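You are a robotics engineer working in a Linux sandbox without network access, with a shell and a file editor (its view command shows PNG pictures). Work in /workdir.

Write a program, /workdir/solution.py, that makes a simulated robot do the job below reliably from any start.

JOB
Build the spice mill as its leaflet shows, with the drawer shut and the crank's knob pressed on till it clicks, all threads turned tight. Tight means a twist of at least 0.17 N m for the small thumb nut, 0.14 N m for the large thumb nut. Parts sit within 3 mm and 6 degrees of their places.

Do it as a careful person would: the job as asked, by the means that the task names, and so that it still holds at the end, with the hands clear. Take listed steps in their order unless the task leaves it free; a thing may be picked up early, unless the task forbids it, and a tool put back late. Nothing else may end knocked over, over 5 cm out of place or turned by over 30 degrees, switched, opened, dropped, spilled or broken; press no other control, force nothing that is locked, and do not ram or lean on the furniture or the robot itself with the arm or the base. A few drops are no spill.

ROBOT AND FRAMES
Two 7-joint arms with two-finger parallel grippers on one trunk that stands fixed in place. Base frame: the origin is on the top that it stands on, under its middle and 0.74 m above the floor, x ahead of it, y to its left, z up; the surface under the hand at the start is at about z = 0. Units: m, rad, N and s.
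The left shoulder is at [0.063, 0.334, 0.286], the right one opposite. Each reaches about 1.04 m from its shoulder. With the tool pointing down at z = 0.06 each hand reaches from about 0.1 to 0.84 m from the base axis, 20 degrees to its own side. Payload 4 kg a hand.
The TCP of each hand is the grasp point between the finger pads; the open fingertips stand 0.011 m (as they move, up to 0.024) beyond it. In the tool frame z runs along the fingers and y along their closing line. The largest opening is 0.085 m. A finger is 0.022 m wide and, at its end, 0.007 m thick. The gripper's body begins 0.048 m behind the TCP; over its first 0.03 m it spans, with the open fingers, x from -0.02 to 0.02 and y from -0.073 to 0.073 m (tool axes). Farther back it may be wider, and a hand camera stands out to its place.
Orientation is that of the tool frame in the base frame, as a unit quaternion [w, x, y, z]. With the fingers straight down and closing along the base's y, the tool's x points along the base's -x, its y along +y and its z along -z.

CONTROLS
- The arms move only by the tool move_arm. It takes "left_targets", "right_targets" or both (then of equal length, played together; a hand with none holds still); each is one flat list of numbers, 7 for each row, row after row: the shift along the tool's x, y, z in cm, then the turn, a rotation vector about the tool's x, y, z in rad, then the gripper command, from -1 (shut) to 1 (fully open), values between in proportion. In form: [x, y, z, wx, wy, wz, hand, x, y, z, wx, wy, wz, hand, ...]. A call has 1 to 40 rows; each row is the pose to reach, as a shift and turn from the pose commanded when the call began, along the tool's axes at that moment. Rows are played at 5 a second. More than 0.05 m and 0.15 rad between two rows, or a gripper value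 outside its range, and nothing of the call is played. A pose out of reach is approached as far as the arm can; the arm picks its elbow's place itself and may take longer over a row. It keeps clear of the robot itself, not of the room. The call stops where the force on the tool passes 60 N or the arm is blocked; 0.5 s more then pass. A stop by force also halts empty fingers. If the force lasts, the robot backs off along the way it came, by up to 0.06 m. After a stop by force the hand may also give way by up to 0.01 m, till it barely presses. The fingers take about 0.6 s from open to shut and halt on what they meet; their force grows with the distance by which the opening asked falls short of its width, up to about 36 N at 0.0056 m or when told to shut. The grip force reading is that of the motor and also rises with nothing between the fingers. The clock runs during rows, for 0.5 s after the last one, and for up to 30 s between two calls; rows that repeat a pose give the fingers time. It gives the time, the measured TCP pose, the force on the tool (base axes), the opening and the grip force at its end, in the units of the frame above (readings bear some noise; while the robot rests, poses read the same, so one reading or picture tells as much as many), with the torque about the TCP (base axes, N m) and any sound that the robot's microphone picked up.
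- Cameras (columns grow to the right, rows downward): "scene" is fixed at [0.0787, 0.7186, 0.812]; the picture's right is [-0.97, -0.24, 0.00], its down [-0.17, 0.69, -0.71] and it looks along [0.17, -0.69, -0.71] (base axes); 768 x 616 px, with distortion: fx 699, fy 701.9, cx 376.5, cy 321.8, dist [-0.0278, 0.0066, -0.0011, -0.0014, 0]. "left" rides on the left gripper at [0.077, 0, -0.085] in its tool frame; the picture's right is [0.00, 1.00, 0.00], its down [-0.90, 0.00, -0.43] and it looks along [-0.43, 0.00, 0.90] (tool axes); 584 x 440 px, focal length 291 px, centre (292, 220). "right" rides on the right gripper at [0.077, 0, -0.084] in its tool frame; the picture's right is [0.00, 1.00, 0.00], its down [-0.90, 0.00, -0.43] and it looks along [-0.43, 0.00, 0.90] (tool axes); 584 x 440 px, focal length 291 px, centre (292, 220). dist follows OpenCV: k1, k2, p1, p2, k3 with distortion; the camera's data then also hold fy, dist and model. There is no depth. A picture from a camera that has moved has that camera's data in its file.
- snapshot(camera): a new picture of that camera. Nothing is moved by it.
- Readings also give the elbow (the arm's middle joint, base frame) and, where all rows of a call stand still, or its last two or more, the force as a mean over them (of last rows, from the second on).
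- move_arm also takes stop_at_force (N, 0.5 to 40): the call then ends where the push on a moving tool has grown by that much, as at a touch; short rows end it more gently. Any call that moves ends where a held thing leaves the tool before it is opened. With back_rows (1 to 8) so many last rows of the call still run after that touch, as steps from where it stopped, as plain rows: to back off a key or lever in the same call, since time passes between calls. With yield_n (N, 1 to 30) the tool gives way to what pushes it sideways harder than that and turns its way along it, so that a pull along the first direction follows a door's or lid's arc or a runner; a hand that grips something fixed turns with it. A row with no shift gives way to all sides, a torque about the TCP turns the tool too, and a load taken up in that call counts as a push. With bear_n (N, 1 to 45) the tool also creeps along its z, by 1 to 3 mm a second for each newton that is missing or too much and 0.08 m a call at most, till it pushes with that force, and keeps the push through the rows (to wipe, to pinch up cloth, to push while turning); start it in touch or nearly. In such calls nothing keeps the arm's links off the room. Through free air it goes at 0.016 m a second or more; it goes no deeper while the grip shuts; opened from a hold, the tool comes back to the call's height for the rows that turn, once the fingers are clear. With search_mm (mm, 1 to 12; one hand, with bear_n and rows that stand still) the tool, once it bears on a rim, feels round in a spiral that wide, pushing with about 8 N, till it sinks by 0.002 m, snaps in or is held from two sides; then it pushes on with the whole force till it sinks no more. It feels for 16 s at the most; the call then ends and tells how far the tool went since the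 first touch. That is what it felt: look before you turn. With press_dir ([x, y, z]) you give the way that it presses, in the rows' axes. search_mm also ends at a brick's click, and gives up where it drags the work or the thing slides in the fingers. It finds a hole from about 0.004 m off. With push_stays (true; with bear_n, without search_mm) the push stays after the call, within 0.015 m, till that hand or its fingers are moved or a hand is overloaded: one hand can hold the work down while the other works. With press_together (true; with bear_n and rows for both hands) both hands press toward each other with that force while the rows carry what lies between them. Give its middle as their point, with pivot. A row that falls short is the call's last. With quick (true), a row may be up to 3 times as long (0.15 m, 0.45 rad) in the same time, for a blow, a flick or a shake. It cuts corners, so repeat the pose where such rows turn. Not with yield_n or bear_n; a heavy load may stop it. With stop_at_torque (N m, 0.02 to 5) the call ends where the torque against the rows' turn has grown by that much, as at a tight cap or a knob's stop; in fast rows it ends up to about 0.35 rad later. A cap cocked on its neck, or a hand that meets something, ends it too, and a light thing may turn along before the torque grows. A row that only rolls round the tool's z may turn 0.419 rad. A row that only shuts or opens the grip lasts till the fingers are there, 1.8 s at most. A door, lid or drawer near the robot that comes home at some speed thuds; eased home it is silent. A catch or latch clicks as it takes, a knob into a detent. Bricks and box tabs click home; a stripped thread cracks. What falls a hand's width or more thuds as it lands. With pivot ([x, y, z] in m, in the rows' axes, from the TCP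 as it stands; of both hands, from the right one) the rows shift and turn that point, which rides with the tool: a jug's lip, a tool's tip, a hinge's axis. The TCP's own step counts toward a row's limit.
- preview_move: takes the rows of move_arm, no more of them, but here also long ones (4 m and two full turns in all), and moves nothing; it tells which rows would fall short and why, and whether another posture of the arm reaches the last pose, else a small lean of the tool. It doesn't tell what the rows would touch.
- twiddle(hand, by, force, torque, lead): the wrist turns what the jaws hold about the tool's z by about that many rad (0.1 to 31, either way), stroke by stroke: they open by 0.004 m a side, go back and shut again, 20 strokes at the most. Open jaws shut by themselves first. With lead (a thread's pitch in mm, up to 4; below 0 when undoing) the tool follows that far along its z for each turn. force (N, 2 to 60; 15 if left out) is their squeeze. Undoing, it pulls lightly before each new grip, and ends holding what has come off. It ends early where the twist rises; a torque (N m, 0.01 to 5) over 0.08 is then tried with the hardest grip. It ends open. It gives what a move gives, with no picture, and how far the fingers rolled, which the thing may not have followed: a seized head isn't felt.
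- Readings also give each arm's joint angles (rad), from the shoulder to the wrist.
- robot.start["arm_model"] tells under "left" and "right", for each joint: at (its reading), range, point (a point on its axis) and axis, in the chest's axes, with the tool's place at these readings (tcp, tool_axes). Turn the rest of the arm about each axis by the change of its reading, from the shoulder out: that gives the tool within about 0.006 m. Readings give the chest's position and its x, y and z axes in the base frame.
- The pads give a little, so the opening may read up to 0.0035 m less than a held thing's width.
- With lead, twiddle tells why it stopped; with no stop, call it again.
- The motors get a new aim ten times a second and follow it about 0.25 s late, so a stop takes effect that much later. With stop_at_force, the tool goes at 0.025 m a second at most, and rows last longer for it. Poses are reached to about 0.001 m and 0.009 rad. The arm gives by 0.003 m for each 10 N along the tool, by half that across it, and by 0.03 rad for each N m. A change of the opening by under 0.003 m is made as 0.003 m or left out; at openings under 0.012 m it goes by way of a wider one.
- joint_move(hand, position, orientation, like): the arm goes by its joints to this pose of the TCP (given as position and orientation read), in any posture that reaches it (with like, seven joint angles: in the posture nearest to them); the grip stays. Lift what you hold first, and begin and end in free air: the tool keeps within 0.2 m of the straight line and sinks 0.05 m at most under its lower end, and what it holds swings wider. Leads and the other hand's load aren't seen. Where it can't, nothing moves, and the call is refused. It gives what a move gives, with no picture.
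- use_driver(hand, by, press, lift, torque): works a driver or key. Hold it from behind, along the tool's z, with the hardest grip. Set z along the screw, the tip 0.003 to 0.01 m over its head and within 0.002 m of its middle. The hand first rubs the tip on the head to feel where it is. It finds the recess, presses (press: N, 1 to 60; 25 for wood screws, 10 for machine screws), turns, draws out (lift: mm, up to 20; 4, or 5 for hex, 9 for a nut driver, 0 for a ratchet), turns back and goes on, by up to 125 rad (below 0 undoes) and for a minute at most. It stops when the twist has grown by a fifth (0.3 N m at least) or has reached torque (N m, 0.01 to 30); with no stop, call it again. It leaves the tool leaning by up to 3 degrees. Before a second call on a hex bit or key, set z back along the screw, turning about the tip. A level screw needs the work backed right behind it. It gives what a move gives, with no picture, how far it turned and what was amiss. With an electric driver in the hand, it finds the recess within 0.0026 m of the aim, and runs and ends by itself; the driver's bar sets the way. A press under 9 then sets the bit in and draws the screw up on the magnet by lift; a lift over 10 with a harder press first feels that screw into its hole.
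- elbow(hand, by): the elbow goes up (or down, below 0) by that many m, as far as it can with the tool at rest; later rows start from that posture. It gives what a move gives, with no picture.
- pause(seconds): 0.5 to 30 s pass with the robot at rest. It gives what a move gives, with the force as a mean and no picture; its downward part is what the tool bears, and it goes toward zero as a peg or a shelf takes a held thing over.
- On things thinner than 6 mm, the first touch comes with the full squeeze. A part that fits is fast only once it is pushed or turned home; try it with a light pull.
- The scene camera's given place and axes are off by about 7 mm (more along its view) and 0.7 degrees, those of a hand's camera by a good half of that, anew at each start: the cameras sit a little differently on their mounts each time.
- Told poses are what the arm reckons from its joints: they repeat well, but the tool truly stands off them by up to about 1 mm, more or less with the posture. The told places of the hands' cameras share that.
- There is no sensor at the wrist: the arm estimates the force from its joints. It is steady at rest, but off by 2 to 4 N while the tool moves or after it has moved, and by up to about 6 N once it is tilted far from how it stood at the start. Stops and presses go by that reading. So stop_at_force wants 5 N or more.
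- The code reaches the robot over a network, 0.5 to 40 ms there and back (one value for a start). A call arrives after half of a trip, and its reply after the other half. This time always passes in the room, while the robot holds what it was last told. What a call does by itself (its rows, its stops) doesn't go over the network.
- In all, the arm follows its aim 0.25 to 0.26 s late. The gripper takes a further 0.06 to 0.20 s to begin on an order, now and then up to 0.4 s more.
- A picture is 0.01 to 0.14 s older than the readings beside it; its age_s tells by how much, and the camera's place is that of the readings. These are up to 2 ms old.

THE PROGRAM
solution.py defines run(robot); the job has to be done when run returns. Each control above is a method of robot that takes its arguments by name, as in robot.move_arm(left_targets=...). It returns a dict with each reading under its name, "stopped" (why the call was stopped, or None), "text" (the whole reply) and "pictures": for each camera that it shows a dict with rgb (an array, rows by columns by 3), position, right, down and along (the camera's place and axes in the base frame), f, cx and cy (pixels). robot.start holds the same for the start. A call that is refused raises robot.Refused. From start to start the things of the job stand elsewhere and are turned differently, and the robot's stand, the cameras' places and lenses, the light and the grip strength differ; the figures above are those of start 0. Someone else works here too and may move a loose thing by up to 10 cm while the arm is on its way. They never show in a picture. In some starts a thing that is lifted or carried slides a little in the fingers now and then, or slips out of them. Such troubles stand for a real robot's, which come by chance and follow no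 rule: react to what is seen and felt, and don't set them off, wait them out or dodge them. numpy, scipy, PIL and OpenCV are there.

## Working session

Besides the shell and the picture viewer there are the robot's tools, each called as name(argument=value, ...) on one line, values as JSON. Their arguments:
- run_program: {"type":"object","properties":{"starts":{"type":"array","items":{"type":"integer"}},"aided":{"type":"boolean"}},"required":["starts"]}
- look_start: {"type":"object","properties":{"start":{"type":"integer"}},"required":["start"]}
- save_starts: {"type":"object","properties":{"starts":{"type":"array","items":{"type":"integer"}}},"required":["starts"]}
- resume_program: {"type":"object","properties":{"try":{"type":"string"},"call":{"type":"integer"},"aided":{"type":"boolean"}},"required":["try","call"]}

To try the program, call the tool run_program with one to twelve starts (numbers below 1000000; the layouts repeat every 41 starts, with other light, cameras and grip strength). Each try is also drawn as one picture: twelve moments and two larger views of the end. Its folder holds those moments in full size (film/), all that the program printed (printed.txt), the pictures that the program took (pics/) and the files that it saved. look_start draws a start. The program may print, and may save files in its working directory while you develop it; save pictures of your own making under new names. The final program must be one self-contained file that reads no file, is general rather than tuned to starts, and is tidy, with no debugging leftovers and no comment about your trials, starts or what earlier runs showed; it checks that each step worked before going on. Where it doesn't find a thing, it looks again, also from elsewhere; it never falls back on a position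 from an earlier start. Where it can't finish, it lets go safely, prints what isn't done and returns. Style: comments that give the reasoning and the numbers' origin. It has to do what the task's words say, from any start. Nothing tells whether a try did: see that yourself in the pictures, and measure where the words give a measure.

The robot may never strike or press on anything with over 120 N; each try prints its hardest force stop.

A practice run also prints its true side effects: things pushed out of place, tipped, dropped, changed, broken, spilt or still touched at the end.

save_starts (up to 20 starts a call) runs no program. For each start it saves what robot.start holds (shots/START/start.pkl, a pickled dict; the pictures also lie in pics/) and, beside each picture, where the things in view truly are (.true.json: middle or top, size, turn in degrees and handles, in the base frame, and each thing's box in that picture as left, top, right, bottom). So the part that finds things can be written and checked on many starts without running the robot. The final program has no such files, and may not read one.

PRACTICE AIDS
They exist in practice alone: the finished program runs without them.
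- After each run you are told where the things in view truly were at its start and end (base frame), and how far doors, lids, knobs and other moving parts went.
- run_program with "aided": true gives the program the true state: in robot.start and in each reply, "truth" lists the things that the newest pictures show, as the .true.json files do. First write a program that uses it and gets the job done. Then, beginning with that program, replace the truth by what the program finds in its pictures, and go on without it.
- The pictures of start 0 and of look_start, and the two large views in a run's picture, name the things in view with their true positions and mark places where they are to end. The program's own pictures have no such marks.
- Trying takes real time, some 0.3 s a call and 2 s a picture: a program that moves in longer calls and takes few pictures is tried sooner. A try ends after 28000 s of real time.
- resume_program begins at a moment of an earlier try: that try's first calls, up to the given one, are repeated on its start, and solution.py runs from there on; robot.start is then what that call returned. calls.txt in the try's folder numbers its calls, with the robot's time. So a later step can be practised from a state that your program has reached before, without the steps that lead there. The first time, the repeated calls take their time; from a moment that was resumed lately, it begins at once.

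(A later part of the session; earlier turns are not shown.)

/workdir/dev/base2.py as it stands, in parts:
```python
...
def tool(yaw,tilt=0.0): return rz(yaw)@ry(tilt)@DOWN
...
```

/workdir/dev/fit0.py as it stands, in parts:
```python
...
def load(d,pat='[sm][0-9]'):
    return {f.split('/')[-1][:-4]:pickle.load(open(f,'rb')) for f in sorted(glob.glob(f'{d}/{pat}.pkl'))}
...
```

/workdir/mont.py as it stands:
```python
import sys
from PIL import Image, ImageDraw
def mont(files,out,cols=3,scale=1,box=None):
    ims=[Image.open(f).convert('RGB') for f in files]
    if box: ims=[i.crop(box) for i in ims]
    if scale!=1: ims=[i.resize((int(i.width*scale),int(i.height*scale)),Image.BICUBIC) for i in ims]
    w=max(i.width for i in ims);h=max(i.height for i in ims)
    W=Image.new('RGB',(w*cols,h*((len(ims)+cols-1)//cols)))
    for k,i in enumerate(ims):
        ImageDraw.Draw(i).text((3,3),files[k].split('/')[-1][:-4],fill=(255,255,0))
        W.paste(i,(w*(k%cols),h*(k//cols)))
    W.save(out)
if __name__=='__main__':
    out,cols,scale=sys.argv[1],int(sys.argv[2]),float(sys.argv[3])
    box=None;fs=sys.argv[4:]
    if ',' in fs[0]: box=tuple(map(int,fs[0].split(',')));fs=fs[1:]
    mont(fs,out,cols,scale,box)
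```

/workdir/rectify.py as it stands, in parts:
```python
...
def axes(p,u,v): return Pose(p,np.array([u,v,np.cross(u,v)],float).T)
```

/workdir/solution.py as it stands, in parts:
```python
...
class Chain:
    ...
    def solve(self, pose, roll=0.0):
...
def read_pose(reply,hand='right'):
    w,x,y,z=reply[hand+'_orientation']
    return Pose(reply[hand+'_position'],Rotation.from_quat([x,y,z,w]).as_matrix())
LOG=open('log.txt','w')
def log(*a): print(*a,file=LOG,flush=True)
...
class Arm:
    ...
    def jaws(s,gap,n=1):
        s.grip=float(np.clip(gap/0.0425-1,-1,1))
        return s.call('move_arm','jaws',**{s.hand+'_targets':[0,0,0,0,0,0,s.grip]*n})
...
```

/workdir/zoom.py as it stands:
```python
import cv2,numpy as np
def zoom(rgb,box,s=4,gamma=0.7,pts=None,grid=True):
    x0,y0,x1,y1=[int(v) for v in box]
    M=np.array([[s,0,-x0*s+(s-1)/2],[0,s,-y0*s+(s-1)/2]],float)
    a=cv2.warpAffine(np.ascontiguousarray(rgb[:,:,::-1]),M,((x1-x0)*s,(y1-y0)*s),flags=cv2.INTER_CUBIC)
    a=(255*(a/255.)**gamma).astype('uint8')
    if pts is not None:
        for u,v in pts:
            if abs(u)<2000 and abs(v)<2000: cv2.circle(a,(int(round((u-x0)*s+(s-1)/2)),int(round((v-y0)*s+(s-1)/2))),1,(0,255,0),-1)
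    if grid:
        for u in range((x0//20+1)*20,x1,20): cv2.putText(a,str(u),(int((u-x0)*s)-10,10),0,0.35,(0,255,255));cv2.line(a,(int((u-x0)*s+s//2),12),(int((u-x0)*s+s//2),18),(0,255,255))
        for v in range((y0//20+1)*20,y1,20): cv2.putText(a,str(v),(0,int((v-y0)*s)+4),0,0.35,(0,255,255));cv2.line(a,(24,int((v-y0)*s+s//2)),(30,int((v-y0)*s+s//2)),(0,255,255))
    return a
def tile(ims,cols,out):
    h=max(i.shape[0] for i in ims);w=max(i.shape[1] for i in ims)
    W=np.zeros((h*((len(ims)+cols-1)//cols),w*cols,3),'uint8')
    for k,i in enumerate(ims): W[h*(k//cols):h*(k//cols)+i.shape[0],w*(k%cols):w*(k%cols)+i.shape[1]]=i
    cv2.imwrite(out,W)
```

```bash
cd /workdir; for s in 41 82 123; do echo == $s; grep -E '####|^truth' runs/013_start$s/log.txt | grep -vE 'ins .* 0 .*False|grip' | cut -c1-200; grep -iE 'heard|held' runs/013_start$s/log.txt | cut -c1-400; done
```

```text
== 41
#### seat lburr [344.7 -57.6  68.2] True
#### seat bush [344.5 -57.1  80.2] True
#### seat uburr [344.2 -57.   81. ] True
#### seat pillar1 [ 344.6 -135.3   66. ] True
#### seat pillar2 [344.6  20.7  66. ] True
#### seat ring [343.9 -57.   65.9] True
#### seat hopper [343.9 -56.2 129.7] True
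#### seat washer1 [ 344.1 -134.9  110.6] True
#### seat washer2 [344.1  21.  110.6] True
#### ins snut1 0 [ 1.  -0.3  5.6] True
#### first [ 0.3448 -0.1353  0.1242] [-0.3, -2.0, 1.7] [-0.24, 0.01, 0.14]
#### first [ 0.3452 -0.1353  0.1239] [-3.5, 2.0, 2.6] [-0.08, -0.15, -0.02]
#### pull [ 0.3453 -0.1353  0.1239] stopped in row 7 (right hand): the force on the tool changed by as much as was asked; the commanded pose now lies on the row's line, as far along as the tool got [-
#### nut snut1 [ 0.3441 -0.1349  0.1218] {'stopped': None, 'fingers rolled': 14.661, 'strokes': 6}
truth {'name': 'small thumb nut', 'centre': [0.345, -0.135, 0.128], 'size': [0.023, 0.023, 0.014], 'yaw': 56.0, 'tilt': 0, 'foot_top_z': [0.121, 0.135]}
#### nut snut1 [ 0.3445 -0.1349  0.119 ] {'stopped': None, 'fingers rolled': 15.708, 'strokes': 6}
truth {'name': 'small thumb nut', 'centre': [0.345, -0.135, 0.126], 'size': [0.023, 0.023, 0.014], 'yaw': -123.0, 'tilt': 0, 'foot_top_z': [0.119, 0.133]}
#### nut snut1 [ 0.345  -0.1356  0.1186] {'stopped': 'the twist at the wrist rose to the torque asked for', 'fingers rolled': 2.094, 'strokes': 3}
truth {'name': 'small thumb nut', 'centre': [0.345, -0.135, 0.125], 'size': [0.023, 0.023, 0.014], 'yaw': 93.0, 'tilt': 0, 'foot_top_z': [0.118, 0.132]}
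#### seat lid [344.3 -57.1 141.6] True
#### seat crank [343.9 -56.5 182.4] True
#### seat collar [344.6 -56.8 183.5] True
#### ins lnut 0 [ 1.  -0.2  9.6] True
#### first [ 0.3453 -0.0573  0.1991] [1.6, -2.5, 5.4] [-0.02, -0.19, 0.01]
#### first [ 0.345  -0.0573  0.1985] [4.5, -2.0, 4.4] [-0.06, 0.22, 0.09]
#### pull [ 0.3451 -0.0573  0.1985] stopped in row 7 (right hand): the force on the tool changed by as much as was asked; the commanded pose now lies on the row's line, as far along as the tool got [2
#### nut lnut [ 0.3443 -0.0571  0.1952] {'stopped': None, 'fingers rolled': 14.312, 'strokes': 6}
truth {'name': 'large thumb nut', 'centre': [0.345, -0.057, 0.203], 'size': [0.033, 0.033, 0.014], 'yaw': -143.0, 'tilt': 0, 'foot_top_z': [0.196, 0.21]}
#### nut lnut [ 0.3442 -0.0571  0.194 ] {'stopped': None, 'fingers rolled': 12.566, 'strokes': 5}
truth {'name': 'large thumb nut', 'centre': [0.345, -0.057, 0.2], 'size': [0.033, 0.033, 0.014], 'yaw': -142.0, 'tilt': 0, 'foot_top_z': [0.193, 0.207]}
#### nut lnut [ 0.345  -0.0567  0.1935] {'stopped': 'the twist at the wrist rose to the torque asked for', 'fingers rolled': 5.62, 'strokes': 4}
truth {'name': 'large thumb nut', 'centre': [0.345, -0.057, 0.199], 'size': [0.033, 0.033, 0.014], 'yaw': -121.0, 'tilt': 0, 'foot_top_z': [0.192, 0.206]}
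#### seat knob [ 344.8 -143.4  191. ] True
#### press 10 0.19446914281340916 None None
#### press 20 0.19346914281340916 None None
#### press 35 0.19446914281340916 None None
move_arm  {} t 852.5 p [0.3437, -0.1534, 0.268] st None F [0.5, -1.3, 2.6] [-0.46, 0.04, -0.07] gap 0.036 0.0 q [-0.14  0.14  0.    2.18 -0.86  1.15 -0.92] {'heard': 'thud, thud'}
== 82
#### seat lburr [344.5 -57.5  66. ] True
#### ins bush 0 [  0.4   0.3 117.7] True
#### ins bush 1 [  1.9   0.1 115.3] False
#### seat bush [345.2 -56.6  79.8] True
#### seat uburr [344.8 -56.7  81.1] True
#### seat pillar1 [ 344.2 -135.    65.9] True
#### seat pillar2 [345.1  21.3  66.1] True
#### seat ring [344.2 -56.7 189.4] True
#### seat hopper [344.4 -55.7 112.8] True
#### seat washer1 [ 344.4 -135.   110.6] True
#### seat washer2 [344.2  21.5 110.6] True
#### ins snut1 0 [ 1.3 -0.3  5.5] True
#### first [ 0.3455 -0.135   0.1239] [1.8, -0.5, 3.1] [-0.18, -0.17, 0.14]
#### first [ 0.3456 -0.1351  0.1234] [0.0, 1.6, 3.5] [-0.36, -0.42, 0.19]
#### pull [ 0.3457 -0.1351  0.1234] stopped in row 8 (right hand): the force on the tool changed by as much as was asked; the commanded pose now lies on the row's line, as far along as the tool got [-
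#### nut snut1 [ 0.345  -0.1352  0.1213] {'stopped': None, 'fingers rolled': 14.661, 'strokes': 6}
truth {'name': 'small thumb nut', 'centre': [0.345, -0.135, 0.128], 'size': [0.023, 0.023, 0.014], 'yaw': 56.0, 'tilt': 0, 'foot_top_z': [0.121, 0.135]}
#### nut snut1 [ 0.3456 -0.1353  0.1197] {'stopped': None, 'fingers rolled': 15.708, 'strokes': 6}
truth {'name': 'small thumb nut', 'centre': [0.345, -0.135, 0.126], 'size': [0.023, 0.023, 0.014], 'yaw': -123.0, 'tilt': 0, 'foot_top_z': [0.119, 0.133]}
#### nut snut1 [ 0.3455 -0.135   0.1192] {'stopped': 'the twist at the wrist rose to the torque asked for', 'fingers rolled': 2.094, 'strokes': 3}
truth {'name': 'small thumb nut', 'centre': [0.345, -0.135, 0.125], 'size': [0.023, 0.023, 0.014], 'yaw': 92.0, 'tilt': 0, 'foot_top_z': [0.118, 0.132]}
#### seat lid [344.1 -56.7 147.6] True
#### seat crank [344.1 -56.1 182.8] True
#### seat collar [344.8 -57.1 183. ] True
#### ins lnut 0 [1.3 0.1 9.6] True
#### first [ 0.3456 -0.0571  0.1989] [3.0, 1.2, 4.5] [-0.36, -0.32, 0.05]
#### first [ 0.3447 -0.0572  0.1985] [3.0, 0.3, 3.4] [-0.34, -0.14, 0.17]
#### pull [ 0.3446 -0.0573  0.1985] stopped in row 8 (right hand): the force on the tool changed by as much as was asked; the commanded pose now lies on the row's line, as far along as the tool got [2
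#### nut lnut [ 0.3455 -0.0566  0.1956] {'stopped': None, 'fingers rolled': 14.312, 'strokes': 6}
truth {'name': 'large thumb nut', 'centre': [0.345, -0.057, 0.203], 'size': [0.033, 0.033, 0.014], 'yaw': -140.0, 'tilt': 0, 'foot_top_z': [0.196, 0.21]}
#### nut lnut [ 0.3458 -0.0565  0.1942] {'stopped': None, 'fingers rolled': 12.566, 'strokes': 5}
truth {'name': 'large thumb nut', 'centre': [0.345, -0.057, 0.2], 'size': [0.033, 0.033, 0.014], 'yaw': -133.0, 'tilt': 0, 'foot_top_z': [0.193, 0.207]}
#### nut lnut [ 0.3452 -0.0565  0.1927] {'stopped': 'the twist at the wrist rose to the torque asked for', 'fingers rolled': 5.62, 'strokes': 4}
truth {'name': 'large thumb nut', 'centre': [0.345, -0.057, 0.199], 'size': [0.033, 0.033, 0.014], 'yaw': -120.0, 'tilt': 0, 'foot_top_z': [0.192, 0.206]}
#### ins knob 0 [ 0.6 -1.1 17.9] True
#### ins knob 1 [ 2.1  0.2 17.9] True
#### ins knob 2 [ 1.3  1.7 17.9] True
#### ins knob 3 [-0.7  1.3 18. ] True
#### ins knob 4 [-2.1  0.1 18.1] True
#### ins knob 5 [-0.4 -2.1 17.8] True
#### ins knob 6 [ 1.4 -2.  18. ] True
#### seat knob [ 346.  -144.2  191.7] True
#### press 10 0.20696914281340917 stopped in row 25 (right hand): the force on the tool changed by as much as was asked; the commanded pose now lies on the row's line, as far along as the tool got Non
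#### press 20 0.20536914281340918 stopped in row 14 (right hand): the force on the tool changed by as much as was asked; the commanded pose now lies on the row's line, as far along as the tool got sna
#### press 35 0.20356914281340915 None None
joint_move  {} t 200.1 p [0.4574, -0.2691, 0.2661] st stopped (right hand): the held thing left the tool; the commanded pose is now the measured one F [-1.7, -1.2, -0.6] [0.16, -0.09, -0.03] gap 0.0092 2.9 q [ 0.53  0.38  0.1   1.62  0.38  1.35 -2.11] {'heard': 'thud'}
move_arm  {'stop_at_force': 20} t 884.3 p [0.3446, -0.1424, 0.2297] st stopped in row 14 (right hand): the force on the tool changed by as much as was asked; the commanded pose now lies on the row's line, as far along as the tool got F [-2.5, -1.5, 4.0] [-0.23, -0.31, 0.0] gap 0.0 30.6 q [ 0.56  0.17 -0.01  1.94  0.    1.03 -2.15] {'heard': 'snap'}
== 123
#### seat lburr [344.8 -56.9  66.1] True
#### seat bush [344.7 -56.7  79.9] True
#### seat uburr [344.6 -56.4 104.7] True
truth {'name': 'pillar', 'centre': [0.247, -0.095, 0.018], 'size': [0.018, 0.018, 0.036], 'yaw': -45.0, 'tilt': 0, 'foot_top_z': [0.0, 0.037]}
#### seat pillar1 [ 344.2 -135.1   65.9] True
#### seat pillar2 [344.6  21.2  66.1] True
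truth {'name': 'green burr ring', 'centre': [0.455, -0.361, 0.018], 'size': [0.058, 0.058, 0.036], 'yaw': -114.0, 'tilt': 0, 'foot_top_z': [0.0, 0.036]}
#### seat ring [343.7 -57.   70.6] True
#### seat hopper [344.9 -56.5 121. ] True
#### ins washer1 0 [ 0.2  0.2 16.4] True
#### ins washer1 1 [ 1.6  0.3 17.9] True
#### ins washer1 2 [ 1.1  1.3 18.1] True
#### ins washer1 3 [-1.4  1.9 19. ] True
#### ins washer1 4 [ 0.3  0.5 15.9] True
#### ins washer1 5 [-2.1 -1.8 19.3] True
#### ins washer1 6 [ 0.8 -1.8 19.2] True
#### seat washer1 [ 344.9 -135.5  128.9] True
#### seat washer2 [344.3  21.  110.8] True
#### first [ 0.3455 -0.1349  0.124 ] [2.8, 1.7, 2.0] [-0.22, -0.17, 0.23]
#### first [ 0.3445 -0.1346  0.1237] [4.1, 1.1, 2.5] [-0.05, -0.09, -0.23]
#### pull [ 0.3446 -0.1347  0.1237] stopped in row 6 (right hand): the force on the tool changed by as much as was asked; the commanded pose now lies on the row's line, as far along as the tool got [2
#### nut snut1 [ 0.3452 -0.1347  0.1205] {'stopped': None, 'fingers rolled': 14.661, 'strokes': 6}
truth {'name': 'small thumb nut', 'centre': [0.345, -0.135, 0.128], 'size': [0.023, 0.023, 0.014], 'yaw': 55.0, 'tilt': 0, 'foot_top_z': [0.121, 0.135]}
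#### nut snut1 [ 0.3448 -0.1346  0.1171] {'stopped': None, 'fingers rolled': 15.708, 'strokes': 6}
truth {'name': 'small thumb nut', 'centre': [0.345, -0.135, 0.126], 'size': [0.023, 0.023, 0.014], 'yaw': -124.0, 'tilt': 0, 'foot_top_z': [0.119, 0.133]}
#### nut snut1 [ 0.3449 -0.1352  0.1174] {'stopped': 'the twist at the wrist rose to the torque asked for', 'fingers rolled': 2.077, 'strokes': 3}
truth {'name': 'small thumb nut', 'centre': [0.345, -0.135, 0.125], 'size': [0.023, 0.023, 0.014], 'yaw': 95.0, 'tilt': 0, 'foot_top_z': [0.118, 0.132]}
#### seat lid [344.2 -57.2 141.9] False
#### seat crank [344.3 -56.5 167. ] True
#### seat collar [344.6 -56.6 183.3] True
#### ins lnut 0 [0.9 0.5 9.7] True
#### first [ 0.3456 -0.0569  0.1992] [1.3, -0.6, 3.5] [0.01, 0.11, 0.25]
#### first [ 0.3447 -0.057   0.1987] [0.9, 0.9, 5.7] [0.05, 0.01, 0.0]
#### pull [ 0.3446 -0.057   0.1987] stopped in row 9 (right hand): the force on the tool changed by as much as was asked; the commanded pose now lies on the row's line, as far along as the tool got [1
#### nut lnut [ 0.3442 -0.0565  0.1962] {'stopped': None, 'fingers rolled': 14.312, 'strokes': 6}
truth {'name': 'large thumb nut', 'centre': [0.345, -0.057, 0.203], 'size': [0.033, 0.033, 0.014], 'yaw': -142.0, 'tilt': 0, 'foot_top_z': [0.196, 0.21]}
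#### nut lnut [ 0.344  -0.0565  0.1943] {'stopped': None, 'fingers rolled': 12.566, 'strokes': 5}
truth {'name': 'large thumb nut', 'centre': [0.345, -0.057, 0.2], 'size': [0.033, 0.033, 0.014], 'yaw': -141.0, 'tilt': 0, 'foot_top_z': [0.193, 0.207]}
#### nut lnut [ 0.3445 -0.0571  0.1941] {'stopped': 'the twist at the wrist rose to the torque asked for', 'fingers rolled': 5.62, 'strokes': 4}
truth {'name': 'large thumb nut', 'centre': [0.345, -0.057, 0.199], 'size': [0.033, 0.033, 0.014], 'yaw': -121.0, 'tilt': 0, 'foot_top_z': [0.192, 0.206]}
#### seat knob [ 344.1 -141.8  178.2] False
#### press 10 0.2066691428134092 stopped in row 25 (right hand): the force on the tool changed by as much as was asked; the commanded pose now lies on the row's line, as far along as the tool got None
#### press 20 0.20306914281340915 None snap
#### press 35 0.20196914281340916 None None
move_arm  {} t 124.6 p [0.2471, -0.0948, 0.0606] st stopped in row 2 (right hand): the held thing left the tool; the commanded pose is now the measured one F [0.1, 0.6, -1.6] [-0.13, -0.17, -0.15] gap 0.0 33.2 q [ 0.89  0.46 -0.    2.31  0.    0.37  2.24] {}
move_arm  {} t 204.5 p [0.4666, -0.3252, 0.2174] st stopped in row 5 (right hand): the held thing left the tool; the commanded pose is now the measured one F [1.2, -0.4, 0.0] [0.01, 0.0, -0.29] gap 0.0 26.9 q [ 0.18  0.6   0.05  1.41  0.17  1.53 -2.72] {'heard': 'thud'}
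move_arm  {'stop_at_force': 20} t 913.4 p [0.3449, -0.1427, 0.2274] st None F [-0.4, -5.2, 20.8] [-0.24, -0.18, -0.06] gap 0.0 30.7 q [ 0.57  0.17 -0.01  1.95  0.    1.02 -2.15] {'heard': 'snap'}
```

```bash
cd /workdir
python3 mont.py v/a.png 6 1.25 170,180,414,440 runs/013_start{41,82,123}/{uburr,washer1,lid,ring,hopper,crank}_hover.png; grep -B3 -A1 'held thing left' runs/013_start82/log.txt | cut -c1-250
```

```text
   err [0.1 0.2 0.3] [ 0.007 -0.002  0.   ]
move_arm  {} t 196.1 p [0.4674, -0.3246, 0.2699] st None F [-1.9, -0.8, -2.3] [0.08, -0.25, -0.17] gap 0.0573 36.4 q [ 0.19  0.56  0.06  1.31  0.17  1.68 -2.69] {}
   err [ 0.5  0.7 -0.1] [ 0.001  0.004 -0.001]
joint_move  {} t 200.1 p [0.4574, -0.2691, 0.2661] st stopped (right hand): the held thing left the tool; the commanded pose is now the measured one F [-1.7, -1.2, -0.6] [0.16, -0.09, -0.03] gap 0.0092 2.9 q [ 0.53  0.38  0.1   1.62  0.38  1.35 -2.11
   like [ 0.57  0.52  0.    1.38 -0.23  1.63  2.6 ] err [ 105.1 -211.8   -3.9] [0.006 0.013 1.589]
```

View /workdir/v/a.png

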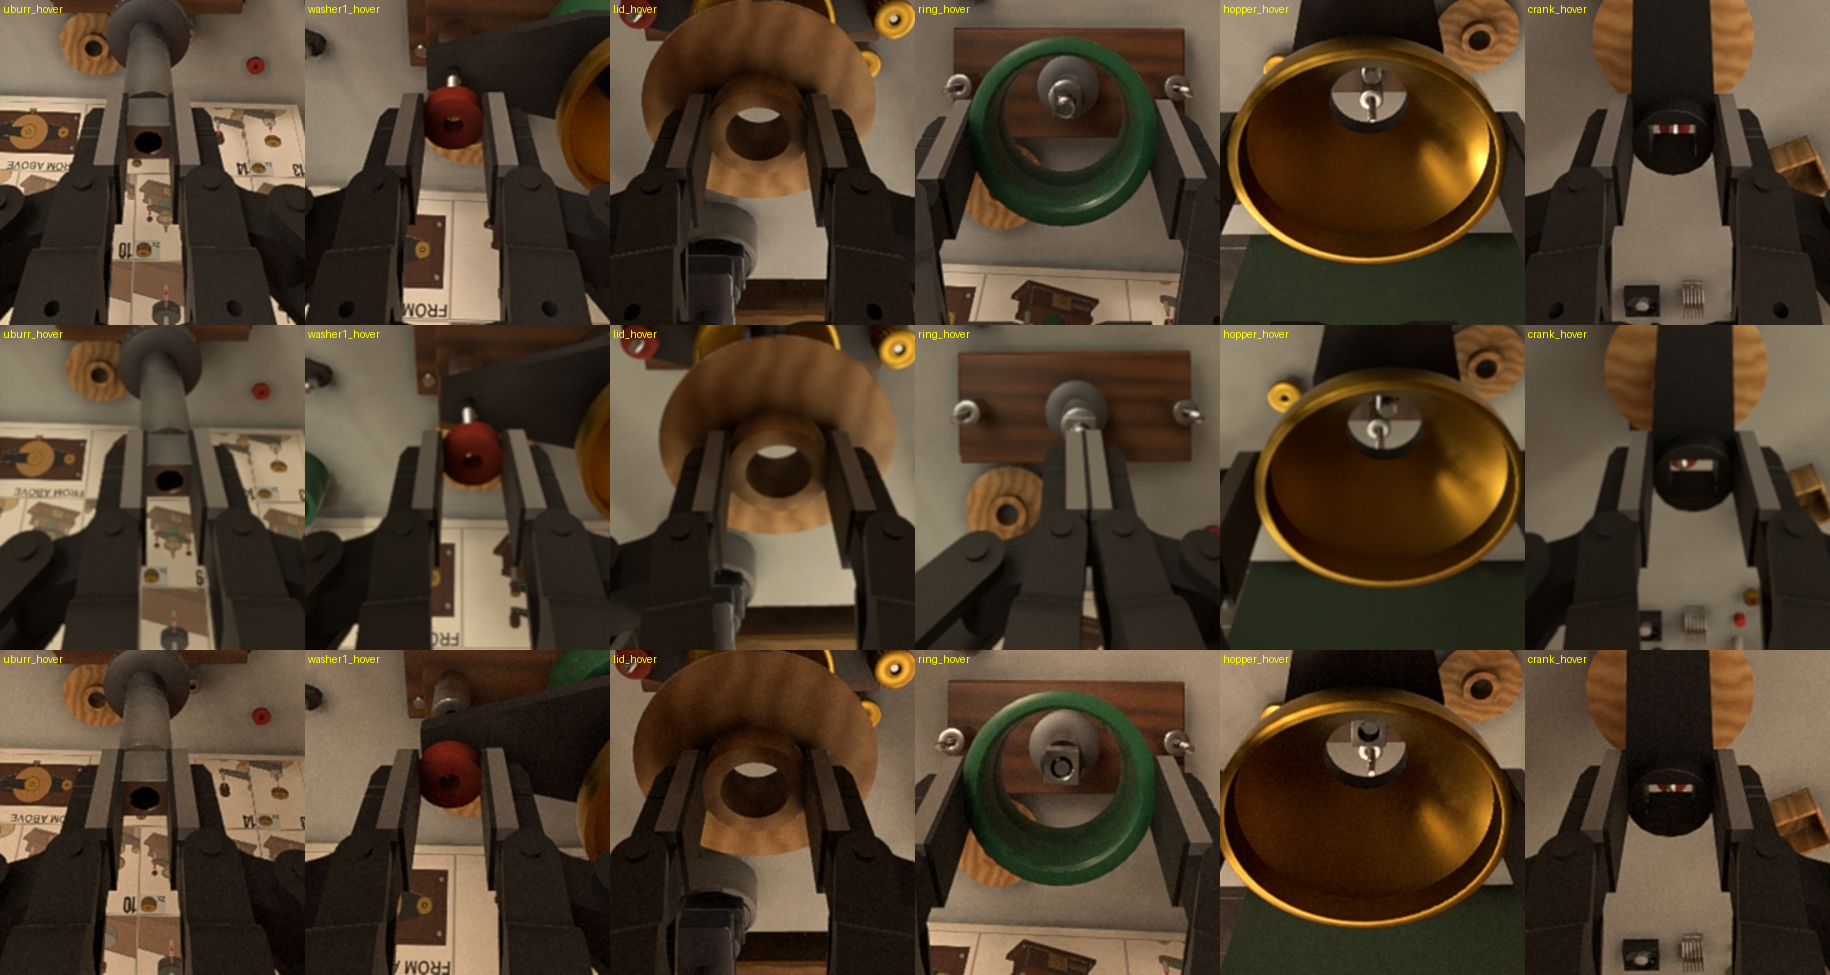

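```bash
cd /workdir
cat > src/10_geometry.py <<'E'
import itertools
from functools import cached_property, lru_cache

import cv2
import numpy as np
from scipy.spatial import ConvexHull
from scipy.spatial.transform import Rotation

PI = np.pi
MM = 0.001
UP = np.array([0.0, 0.0, 1.0])


# ---------------------------------------------------------------- geometry

def vec(*values):
    return np.array(values, float)


def norm(v):
    return np.linalg.norm(v, axis=-1)


def wrap(angle, period=2 * PI):
    """The angle, brought into half a period either side of zero."""
    return (angle + period / 2) % period - period / 2


def spread(reach, step):
    """Evenly spaced values from -reach to reach, zero among them."""
    n = int(round(reach / step))
    return np.arange(-n, n + 1) * step


def headings(n):
    return np.arange(n) * 2 * PI / n


def heading(angle):
    return vec(np.cos(angle), np.sin(angle), 0)


def rot(rotation_vector):
    return cv2.Rodrigues(np.array(rotation_vector, float))[0]


def rot_vector(matrix):
    return Rotation.from_matrix(matrix).as_rotvec()


def rot_y(angle):
    return rot([0, angle, 0])


def rot_z(angle):
    return rot([0, 0, angle])


class Pose:
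    """A rigid placement. `a * b` chains two, `a(points)` maps points into the outer frame."""

    def __init__(self, p=(0, 0, 0), R=None):
        self.p = np.array(p, float)
        self.R = np.eye(3) if R is None else R

    def __mul__(self, other):
        return Pose(self(other.p), self.R @ other.R)

    def __call__(self, points):
        return np.asarray(points, float) @ self.R.T + self.p

    def inverse(self):
        return Pose(-self.R.T @ self.p, self.R.T)

    def shifted(self, by):
        return Pose(self.p + by, self.R)

    def raised(self, by):
        return self.shifted(by * UP)

    def at_height(self, z):
        return self.raised(z - self.p[2])

    def turned(self, rotation_vector, about=None):
        """Turned about an axis of the outer frame through `about` (default: its own origin)."""
        about = self.p if about is None else about
        turn = rot(rotation_vector)
        return Pose(about + turn @ (self.p - about), turn @ self.R)

    def nudged(self, six, about=None):
        """Shifted by the first three numbers and turned by the last three, in outer axes."""
        return self.turned(six[3:6], about).shifted(six[:3])

    def toward(self, other, share):
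        turn = rot(share * rot_vector(self.R.T @ other.R))
        return Pose(self.p + share * (other.p - self.p), self.R @ turn)

    def angle_to(self, other):
        return norm(rot_vector(self.R.T @ other.R))

    @property
    def yaw(self):
        """Heading of the frame, read from its y axis: that stays level under a lean."""
        return np.arctan2(-self.R[0, 1], self.R[1, 1])


def tool_pose(p, yaw, lean=0.0):
    """Fingers down, the camera looking toward `yaw`.

    `lean` tips the tool about its closing line; above zero the camera goes to the upper side.
    """
    return Pose(p, rot_z(yaw) @ rot_y(lean) @ np.diag([-1.0, 1.0, -1.0]))


def lean_of(tool):
    return np.arctan2(tool.R[2, 0], -tool.R[2, 2])

E
cat > src/20_shapes.py <<'E'

# ---------------------------------------------------------------- shapes
# The helpers below take millimetres and give metres. Sizes were measured on the parts with the
# hand camera and the jaws; a part's origin is the middle of its underside, on its axis.

def circle(radius, z, x=0, y=0, n=40):
    a = headings(n)
    return np.c_[x + radius * np.cos(a), y + radius * np.sin(a), np.full(n, z)] * MM


def lathe(*profile, x=0, y=0):
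    """Corners of a convex turned body, from (radius, height) pairs."""
    return np.vstack([circle(radius, z, x, y) for radius, z in profile])


def box(xs, ys, zs):
    return np.array(list(itertools.product(xs, ys, zs))) * MM


def bevelled_box(xs, ys, zs, bevel=1.3):
    inset = [(a + bevel, b - bevel) for a, b in (xs, ys, zs)]
    return np.vstack([box(xs, inset[1], inset[2]), box(inset[0], ys, inset[2]),
                      box(inset[0], inset[1], zs)])


def plate(stations, height):
    """Corners of a flat plate, from (x, half width) pairs."""
    return np.vstack([box([x], (-half, half), (0, height)) for x, half in stations])


def rectangle(xs, ys, z):
    return box(xs, ys, [z])[[0, 1, 3, 2]]


def square(half, z):
    return rectangle((-half, half), (-half, half), z)


class Solid:
    """A convex body with one finish."""

    def __init__(self, points, finish=None):
        self.points, self.finish = points, finish

    @cached_property
    def planes(self):
        return np.unique(ConvexHull(self.points).equations.round(6), axis=0)

    def hides(self, eye, points, skin):
        """Which points have this body, grown by `skin`, between them and the eye."""
        normals = self.planes[:, :3]
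        outside = normals @ eye + self.planes[:, 3] - skin
        rate = (points - eye) @ normals.T
        crossing = -outside / np.where(np.abs(rate) < 1e-12, 1e-12, rate)
        enters = np.where(rate < 0, crossing, 0).max(1)
        leaves = np.where(rate < 0, 1, crossing).min(1)
        return enters < np.minimum(leaves, 1)


class Shape:
    """Convex bodies, and the rims on them that show as edges although they are no silhouette."""

    def __init__(self, solids, rims=()):
        self.solids, self.rims = solids, list(rims)
        self.points = np.vstack([solid.points for solid in solids])
        self.middle = (self.points.min(0) + self.points.max(0)) / 2
        self.radius = norm(self.points - self.middle).max()
        self.height = self.points[:, 2].max()


class Kind(Shape):
    """A kind of part, and how to hold it.

    width: between the jaws. floor: how low the fingertips may go on the standing part.
    sides: the yaws, in the part's frame, at which the tool may take it (None: any).
    lying: where along its axis to take it when it lies, and the width there.
    turns: in how many yaws it is the same (0: in all). reversible: it has no upside.
    """

    def __init__(self, name, solids, rims, width, floor, count=1, turns=0, sides=None,
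                 grip=(0, 0), lying=None, reversible=False):
        super().__init__(solids, rims)
        self.name, self.count, self.turns, self.sides = name, count, turns, sides
        self.width, self.floor, self.grip = width * MM, floor * MM, vec(*grip, 0) * MM
        self.lying = None if lying is None else vec(*lying) * MM
        self.reversible = reversible


def tube(name, finish, radius, bore, height, floor, count=1):
    rims = [circle(bore, height), circle(bore, 0)]
    return Kind(name, [Solid(lathe((radius, 0), (radius, height)), finish)], rims, 2 * radius,
                floor, count, lying=(0.7 * height, 2 * radius), reversible=True)


def thumb_nut(name, radius, boss, bore, count):
    solids = [Solid(lathe((radius, 4.2), (radius, 14)), 'brass'),
              Solid(lathe((boss, 0), (boss, 4.2)), 'brass')]
    return Kind(name, solids, [circle(bore, 14), circle(bore, 0)], 2 * radius, 3.5, count,
                lying=(9, 2 * radius))


LOWER_BURR = tube('lower burr', 'steel', 22.5, 4.4, 14, 1.5)
BUSH = tube('copper bush', 'copper', 9, 4.4, 10, 1.5)
PILLAR = tube('pillar', 'steel', 9, 3.4, 36.5, 19, count=2)
RING = tube('burr ring', 'green', 29, 24, 36, 17)
WASHER = tube('washer', 'red', 11, 3.4, 8, 1.5, count=2)
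COLLAR = tube('collar', 'steel', 13, 4.4, 8, 1.5)
SMALL_NUT = thumb_nut('small thumb nut', 11.7, 7.5, 3.3, 2)
LARGE_NUT = thumb_nut('large thumb nut', 16.7, 9.5, 4.3, 1)
UPPER_BURR = Kind(
    'upper burr',
    [Solid(lathe((22.5, 0), (22.5, 16)), 'steel'), Solid(lathe((10, 16), (10, 85)), 'steel'),
     Solid(box((-7, 7), (-7, 7), (85, 102)), 'steel')],
    [circle(4.4, 102), square(7, 102)],
    width=14, floor=86.5, turns=4, sides=headings(4), lying=(55, 20))
HOPPER = Kind(
    'hopper',
    [Solid(plate([(-90, 9), (-22, 27), (22, 27), (90, 9)], 8.3), 'black'),
     Solid(lathe((18, 8.3), (40, 39), (40, 45)), 'brass')],
    [circle(37, 45), circle(3.5, 8.3, x=78), circle(3.5, 8.3, x=-78)],
    width=80, floor=28, turns=2, sides=headings(24))
LID = Kind(
    'lid',
    [Solid(lathe((42, 5.5), (42, 10)), 'wood'), Solid(lathe((17, 10), (17, 22)), 'wood'),
     Solid(lathe((35, 0), (35, 5.5)), 'wood')],
    [circle(10.8, 22), circle(10.8, 0)], width=34, floor=11.5)
CRANK = Kind(
    'crank',
    [Solid(plate([(-12.8, 7), (-5, 13.5), (3, 13.5), (89.7, 7.9), (94, 3.8)], 7.7), 'black'),
     Solid(lathe((13.5, 7.7), (13.5, 15.6)), 'black'),
     Solid(lathe((3.7, 7.7), (3.7, 26.5), (2.7, 27.5), x=85), 'steel')],
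    [square(7.5, 15.6)], width=27, floor=1.5, turns=1, sides=headings(2))
# The drawer's x runs from its knob to its back, so that in the mill it has the mill's yaw.
DRAWER = Kind(
    'drawer',
    [Solid(box((-24, 46), (-27.5, 27.5), (0, 34)), 'wood'),
     Solid(box((-30, -24), (-27.7, 27.7), (0, 38.5)), 'wood'),
     Solid(lathe((8, -46), (8, -37))[:, [2, 0, 1]] + 21 * MM * UP, 'brass')],
    [rectangle((-24, 42.4), (-23.9, 23.9), 34)],
    width=55.4, floor=18, turns=1, sides=headings(2), grip=(-25, 0))
KNOB = Kind(
    'knob', [Solid(lathe((8.9, 0), (12.8, 12.6), (12.6, 28.6), (8.7, 34)), 'walnut')], [],
    width=25.6, floor=12, lying=(20.5, 25.6))

# Large and distinct parts come first: they are found first and can't be taken for small ones.
KINDS = [HOPPER, DRAWER, LID, RING, CRANK, UPPER_BURR, LOWER_BURR, LARGE_NUT, KNOB, WASHER,
         SMALL_NUT, BUSH, COLLAR, PILLAR]

# The mill's frame lies on the table under the centre rod; its drawer opens toward -x.
STUD_Y, ROD_TOP, STUD_TOP, DECK = 78 * MM, 202.7 * MM, 129.6 * MM, 66 * MM
MILL = Shape(
    [Solid(bevelled_box((-43.8, 43.8), (-93.8, 93.8), (54.3, 66.3)), 'walnut'),
     Solid(bevelled_box((-49.7, 49.7), (-111.7, 111.7), (0, 12.5)), 'walnut'),
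     Solid(box((-40, 40), (-90, 90), (12.5, 54.3)), 'walnut'),
     Solid(lathe((4, 66.3), (4, 201.5), (3, 202.7)), 'steel')]
    + [Solid(lathe((3, 66.3), (3, 128.5), (2, 129.6), y=y), 'steel') for y in (-78, 78)])


def fingertip(gap):
    """How far the fingertips reach beyond the TCP: they swing on 57 mm links."""
    return 11 * MM + np.sqrt((57.15 * MM) ** 2 - (gap / 2 - 5 * MM) ** 2) - 43.6 * MM


def loft(near, far):
    """Points on a block with two rectangular ends, each (x range, y range, z), 6 mm apart."""
    a, b = (rectangle(*end)[:, None] for end in (near, far))
    rings = a + (b - a) * np.linspace(0, 1, int(norm(b - a).max() / 0.006) + 2)[:, None]
    share = np.linspace(0, 1, int(norm(a - np.roll(a, 1, 0)).max() / 0.006) + 2)[:, None]
    sides = rings[:, :, None] + (np.roll(rings, 1, 0) - rings)[:, :, None] * share
    ends = sides[0, [0, -1], :, None] * share + sides[2, [0, -1], ::-1, None] * (1 - share)
    return np.vstack([sides.reshape(-1, 3), ends.reshape(-1, 3)])


class Gripper:
    """The hand at one opening, in the tool frame."""

    def __init__(self, gap):
        y, tip = gap / 2 / MM, fingertip(gap) / MM
        pad, wide = (-11, 11), (-19.5, 19.5)
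        finger = [loft((pad, (y, y + 7), tip), (pad, (y, y + 7), tip - 38)),
                  loft((pad, (y + 7, y + 12.5), tip - 8), (pad, (y + 7, y + 12.5), tip - 40))]
        links = [loft((wide, (y + 1, y + 13), tip - 38), (wide, (7, 19), -65)),
                 loft(((-16, 16), (y + 10, y + 32), tip - 44), (wide, (30, 64 + y / 4), -62)),
                 loft((wide, (30, 64 + y / 4), -62), (wide, (30, 64 + y / 4), -85))]
        body = [loft(((-15, 15), (-25, 25), -48), ((-15, 15), (-40, 40), -102)),
                loft(((-56, -31), (-16, 16), -83), ((-56, -31), (-16, 16), -125)),    # cable box
                loft(((80, 95), (-15, 15), -83), ((64, 103), (-15, 15), -102)),       # camera
                loft(((64, 103), (-15, 15), -102), ((38, 78), (-15, 15), -127)),      # its stalk
                loft(((36, 86), (-46, 46), -144), ((36, 86), (-46, 46), -168))]       # vision bar
        body += [circle(radius, -102, n=32) for radius in (23, 31)]
        body += [circle(39, -h, n=32) for h in range(102, 260, 8)]
        body += [circle(55, -h, n=32) for h in range(260, 360, 12)]                   # wrist
        finger, links = ([p * (1, side, 1) for p in pieces for side in (1, -1)]
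                         for pieces in (finger, links))
        self.pieces = finger + links
        self.fingers, self.body = np.vstack(finger), np.vstack(links + body)
        self.points = np.vstack([self.fingers, self.body])


@lru_cache(maxsize=None)
def gripper_at(millimetres):
    return Gripper(millimetres * MM)


def gripper(gap):
    return gripper_at(round(gap / MM))

E
cat > src/30_vision.py <<'E'

# ---------------------------------------------------------------- pictures

class Camera:
    """How the hand camera truly sits: its told place, corrected by `fix` (shift, turn)."""

    TOLD = Pose(vec(78.0, 1.8, -84.6) * MM, rot_y(-0.4445) @ rot_z(PI / 2))

    def __init__(self):
        self.fix = np.zeros(6)
        self.slack = 15     # px by which the fingers may show off their place; less once calibrated

    def correction(self, fix=None):
        return Pose().nudged(self.fix if fix is None else fix)


def look_up(image, pixels):
    """Interpolated values of an image at an array of (column, row)."""
    flat = pixels.reshape(-1, 2).astype('f4')
    rows = -(-len(flat) // 1000)
    values = cv2.remap(image, np.resize(flat, (rows, 1000, 2)), None, cv2.INTER_LINEAR)
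    return values.reshape(rows * 1000, -1)[:len(flat)].reshape(pixels.shape[:-1] + image.shape[2:])


class Outline:
    """Sample points on a shape's visible edges: in its frame, in the picture, and their normals."""

    def __init__(self, points, pixels, normals, finishes, share):
        self.points, self.pixels, self.normals = points, pixels, normals
        self.finishes, self.share = finishes, share


class View:
    """One picture of the hand camera."""

    def __init__(self, picture, camera, gap):
        self.camera, self.gap, self.rgb = camera, gap, picture['rgb']
        self.f, self.centre = picture['f'], vec(picture['cx'], picture['cy']) - 0.5
        u, _, v = np.linalg.svd(np.array([picture[k] for k in ('right', 'down', 'along')]).T)
        self.told = Pose(picture['position'], u @ v)
        self.tool = self.told * Camera.TOLD.inverse()
        self.smooth = cv2.GaussianBlur(self.rgb.astype('f4'), (0, 0), 0.7)
        self.finish_maps = {}
        self.refresh()

    def refresh(self):
        """Take over the camera's present correction, and mask what the fingers cover."""
        self.eye = self.told * self.camera.correction()
        self.open = np.ones(self.rgb.shape[:2], np.uint8)
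        for piece in gripper(self.gap).pieces:
            hull = cv2.convexHull(self.project(self.tool(piece)).astype('i4'))
            cv2.fillConvexPoly(self.open, hull, 0)
        size = 2 * self.camera.slack + 1
        self.open = cv2.erode(self.open, np.ones((size, size), np.uint8))
        self.open[:3] = self.open[-3:] = self.open[:, :3] = self.open[:, -3:] = 0

    def pixels(self, seen):
        return seen[..., :2] / np.maximum(seen[..., 2:], 0.01) * self.f + self.centre

    def project(self, points):
        return self.pixels((points - self.eye.p) @ self.eye.R)

    def shows(self, pixels):
        rows, columns = self.open.shape
        return self.open[np.clip(pixels[..., 1], 0, rows - 1).astype(int),
                         np.clip(pixels[..., 0], 0, columns - 1).astype(int)] > 0

    def outline(self, shape, pose, screens=(), eye=None):
        """The edges that `shape` shows at `pose`, less those behind the things in `screens`."""
        eye = eye or self.eye
        seen = eye.inverse() * pose
        loops = [solid.points[cv2.convexHull(self.pixels(seen(solid.points)).astype('f4'),
                                             returnPoints=False)[:, 0]]
                 for solid in shape.solids] + shape.rims
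        finishes = [solid.finish or '' for solid in shape.solids] + [''] * len(shape.rims)
        finishes = np.repeat(finishes, [len(loop) for loop in loops])
        starts, ends = np.vstack(loops), np.vstack([np.roll(loop, -1, 0) for loop in loops])
        along = self.pixels(seen(ends)) - self.pixels(seen(starts))
        lengths = norm(along) + 1e-9
        total = np.cumsum(lengths)
        marks = np.arange(0.5, total[-1], max(2.0, total[-1] / 500))
        i = np.searchsorted(total, marks)
        points = ends[i] + (starts[i] - ends[i]) * ((total[i] - marks) / lengths[i])[:, None]
        pixels = self.pixels(seen(points))
        own = np.ones(len(i), bool)
        for solid in shape.solids:
            own &= ~solid.hides(seen.inverse().p, points, -0.25 * MM)
        keep = own & self.shows(pixels)
        for other in screens:
            if keep.any() and in_line(eye.p, pose(shape.middle), shape.radius, other):
                into = other.pose.inverse()
                for solid in other.shape.solids:
                    keep[keep] = ~solid.hides(into(eye.p), (into * pose)(points[keep]), 0.8 * MM)
        normals = along[i][:, ::-1] * (1, -1) / lengths[i, None]
        return Outline(points[keep], pixels[keep], normals[keep], finishes[i][keep],
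                       keep.sum() / max(own.sum(), 1))

    @cached_property
    def grain(self):
        """Edge directions as a doubled-angle field: length 1 on a clear edge, 0 on a plain face."""
        level = np.log(self.smooth + 30)
        dx, dy = (cv2.Sobel(level, -1, *order) / 8 for order in ((1, 0), (0, 1)))
        power = (dx * dx + dy * dy).sum(2)
        faint = max(6 * np.median(power), 0.03 ** 2)
        field = np.dstack([(dx * dx - dy * dy).sum(2), 2 * (dx * dy).sum(2)])
        return field / (power + faint)[..., None].astype('f4')

    def edge_offsets(self, outline, reach):
        """Along each normal, how far off the best edge within `reach` px is, and how strong."""
        steps = spread(reach + 1, 0.5)
        profile = look_up(self.smooth, outline.pixels[:, None] + outline.normals[:, None] * steps[:, None])
        slope, steps = norm(profile[:, 2:] - profile[:, :-2]), steps[1:-1]
        before, here, after = slope[:, :-2], slope[:, 1:-1], slope[:, 2:]
        merit = here * (here >= before) * (here >= after) * np.exp(-0.5 * (steps[1:-1] / reach) ** 2)
        best = np.arange(len(merit)), merit.argmax(1)
        a, b, c = before[best], here[best], after[best]
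        between = np.clip(0.25 * (a - c) / np.minimum(a - 2 * b + c, -1e-6), -0.5, 0.5)
        return steps[1:-1][best[1]] + between, merit[best]


def in_line(eye, middle, radius, other):
    """Whether `other` can overlap a ball, as seen from the eye."""
    a, b = middle - eye, other.pose(other.shape.middle) - eye
    return norm(a / norm(a) - b / norm(b)) < 1.1 * (radius / norm(a) + other.shape.radius / norm(b))


class Thing:
    """A shape somewhere in the base frame."""

    def __init__(self, shape, pose):
        self.shape, self.pose = shape, pose


def adjust(sights, doubt, reaches):
    """Move models onto the edges in pictures (Gauss-Newton, with outliers weighted down).

    A sight is (view, shape, screens, used, place); place(x) gives the camera's pose and the
    shape's, and depends on the numbers x[used]. `doubt` is how far each number may be from zero.
    `reaches` are the search widths, in px, of the rounds.
    """
    x = np.zeros(len(doubt))
    for reach in reaches:
        stiffness, pull = np.diag(1 / doubt ** 2), -x / doubt ** 2
        for view, shape, screens, used, place in sights:
            eye, pose = place(x)
            outline = view.outline(shape, pose, screens, eye)
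            if len(outline.points) < 8:
                continue
            offsets, strength = view.edge_offsets(outline, reach)
            slopes = []
            for k in used:
                eye, pose = place(x + 1e-5 * (np.arange(len(x)) == k))
                moved = view.pixels((eye.inverse() * pose)(outline.points)) - outline.pixels
                slopes.append((moved * outline.normals).sum(1) / 1e-5)
            # A slope of 12 grey levels a pixel counts as a full edge, good to 0.7 px.
            weight = (np.minimum(strength / 12, 1) / (1 + (offsets / (0.3 * reach)) ** 2) / 0.7) ** 2
            slopes = np.array(slopes)
            stiffness[np.ix_(used, used)] += (slopes * weight) @ slopes.T
            pull[used] += (slopes * weight) @ offsets
        x = x + np.linalg.solve(stiffness, pull)
    return x

E
cat > lib.py <<'E'
import glob,pickle,json,time,sys
for f in sorted(glob.glob('/workdir/src/*.py')): exec(compile(open(f).read(),f,'exec'))
from zoom import zoom,tile
np.set_printoptions(suppress=True,linewidth=220,precision=3)
def pics(d,pat='[sm][0-9]'): return {f.split('/')[-1][:-4]:pickle.load(open(f,'rb')) for f in sorted(glob.glob(f'{d}/{pat}.pkl'))}
TN={'mill drawer':DRAWER,'lower burr':LOWER_BURR,'copper bush':BUSH,'upper burr':UPPER_BURR,'green burr ring':RING,'hopper':HOPPER,'pillar':PILLAR,'red fibre washer':WASHER,'hopper lid':LID,'crank':CRANK,'steel collar':COLLAR,'small thumb nut':SMALL_NUT,'large thumb nut':LARGE_NUT,'crank knob':KNOB}
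def truth(start):
    out=[]
    for f in glob.glob(f'/workdir/shots/{start%41}/pics/*.true.json'):
        for t in json.load(open(f))['things']:
            if t['name'] in TN and not any(u['name']==t['name'] and u['centre']==t['centre'] for u in out): out.append(t)
    res=[]
    for t in out:
        k=TN[t['name']];yaw=np.radians(t['yaw'])+(PI/2 if k is DRAWER else 0)
        R=rot_z(yaw)
        if k is KNOB: R=R@rot_y(PI/2)
        p=vec(*t['centre'])-R@k.middle
        if k is not KNOB: p[2]=0
        res.append(Thing(k,Pose(p,R)))
    return res
def draw(view,things,screens=(),s=2,box=None,gamma=.7):
    pts=[view.outline(t.shape,t.pose,[u for u in screens if u is not t]).pixels for t in things]
    pts=np.vstack(pts)
    if box is None: box=(0,0,584,440)
    if box=='auto': box=(*(pts.min(0)-12),*(pts.max(0)+12))
    if s is None: s=max(1,int(420/max(box[2]-box[0],box[3]-box[1])))
    rgb=view.rgb.copy();rgb[view.open==0]=rgb[view.open==0]*0.7+(0,0,40)
    return zoom(rgb,box,s,gamma,pts,grid=False)
E
cat > t6.py <<'E'
exec(open('lib.py').read())
c=pickle.load(open('cal.pkl','rb'))[0];cam=Camera();cam.fix=c[:6];cam.slack=2
mill=Thing(MILL,Pose((c[6],c[7],0),rot_z(c[8])));T=truth(0)+[mill]
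print(Camera.TOLD.R,len(gripper(.03).points))
P=pics('runs/005_start0');V=View(P['m5'],cam,0.085)
t=time.time();a=draw(V,T,T,1);print(time.time()-t)
ims=[a]
for n in ('lb_grip','lb_low'): p=pics('runs/009_start0',n)[n];ims.append(draw(View(p,cam,p['gap']),[mill],s=1))
for n in ('bush_low','uburr_held','drawer_done'): p=pics('runs/011_start0',n)[n];ims.append(draw(View(p,cam,p['gap']),[mill],s=1))
tile(ims,3,'v/a.png')
E
python3 t6.py
```

```text
[[ 0.    -0.903 -0.43 ]
 [ 1.     0.     0.   ]
 [ 0.    -0.43   0.903]] 6494
0.0596318244934082
```

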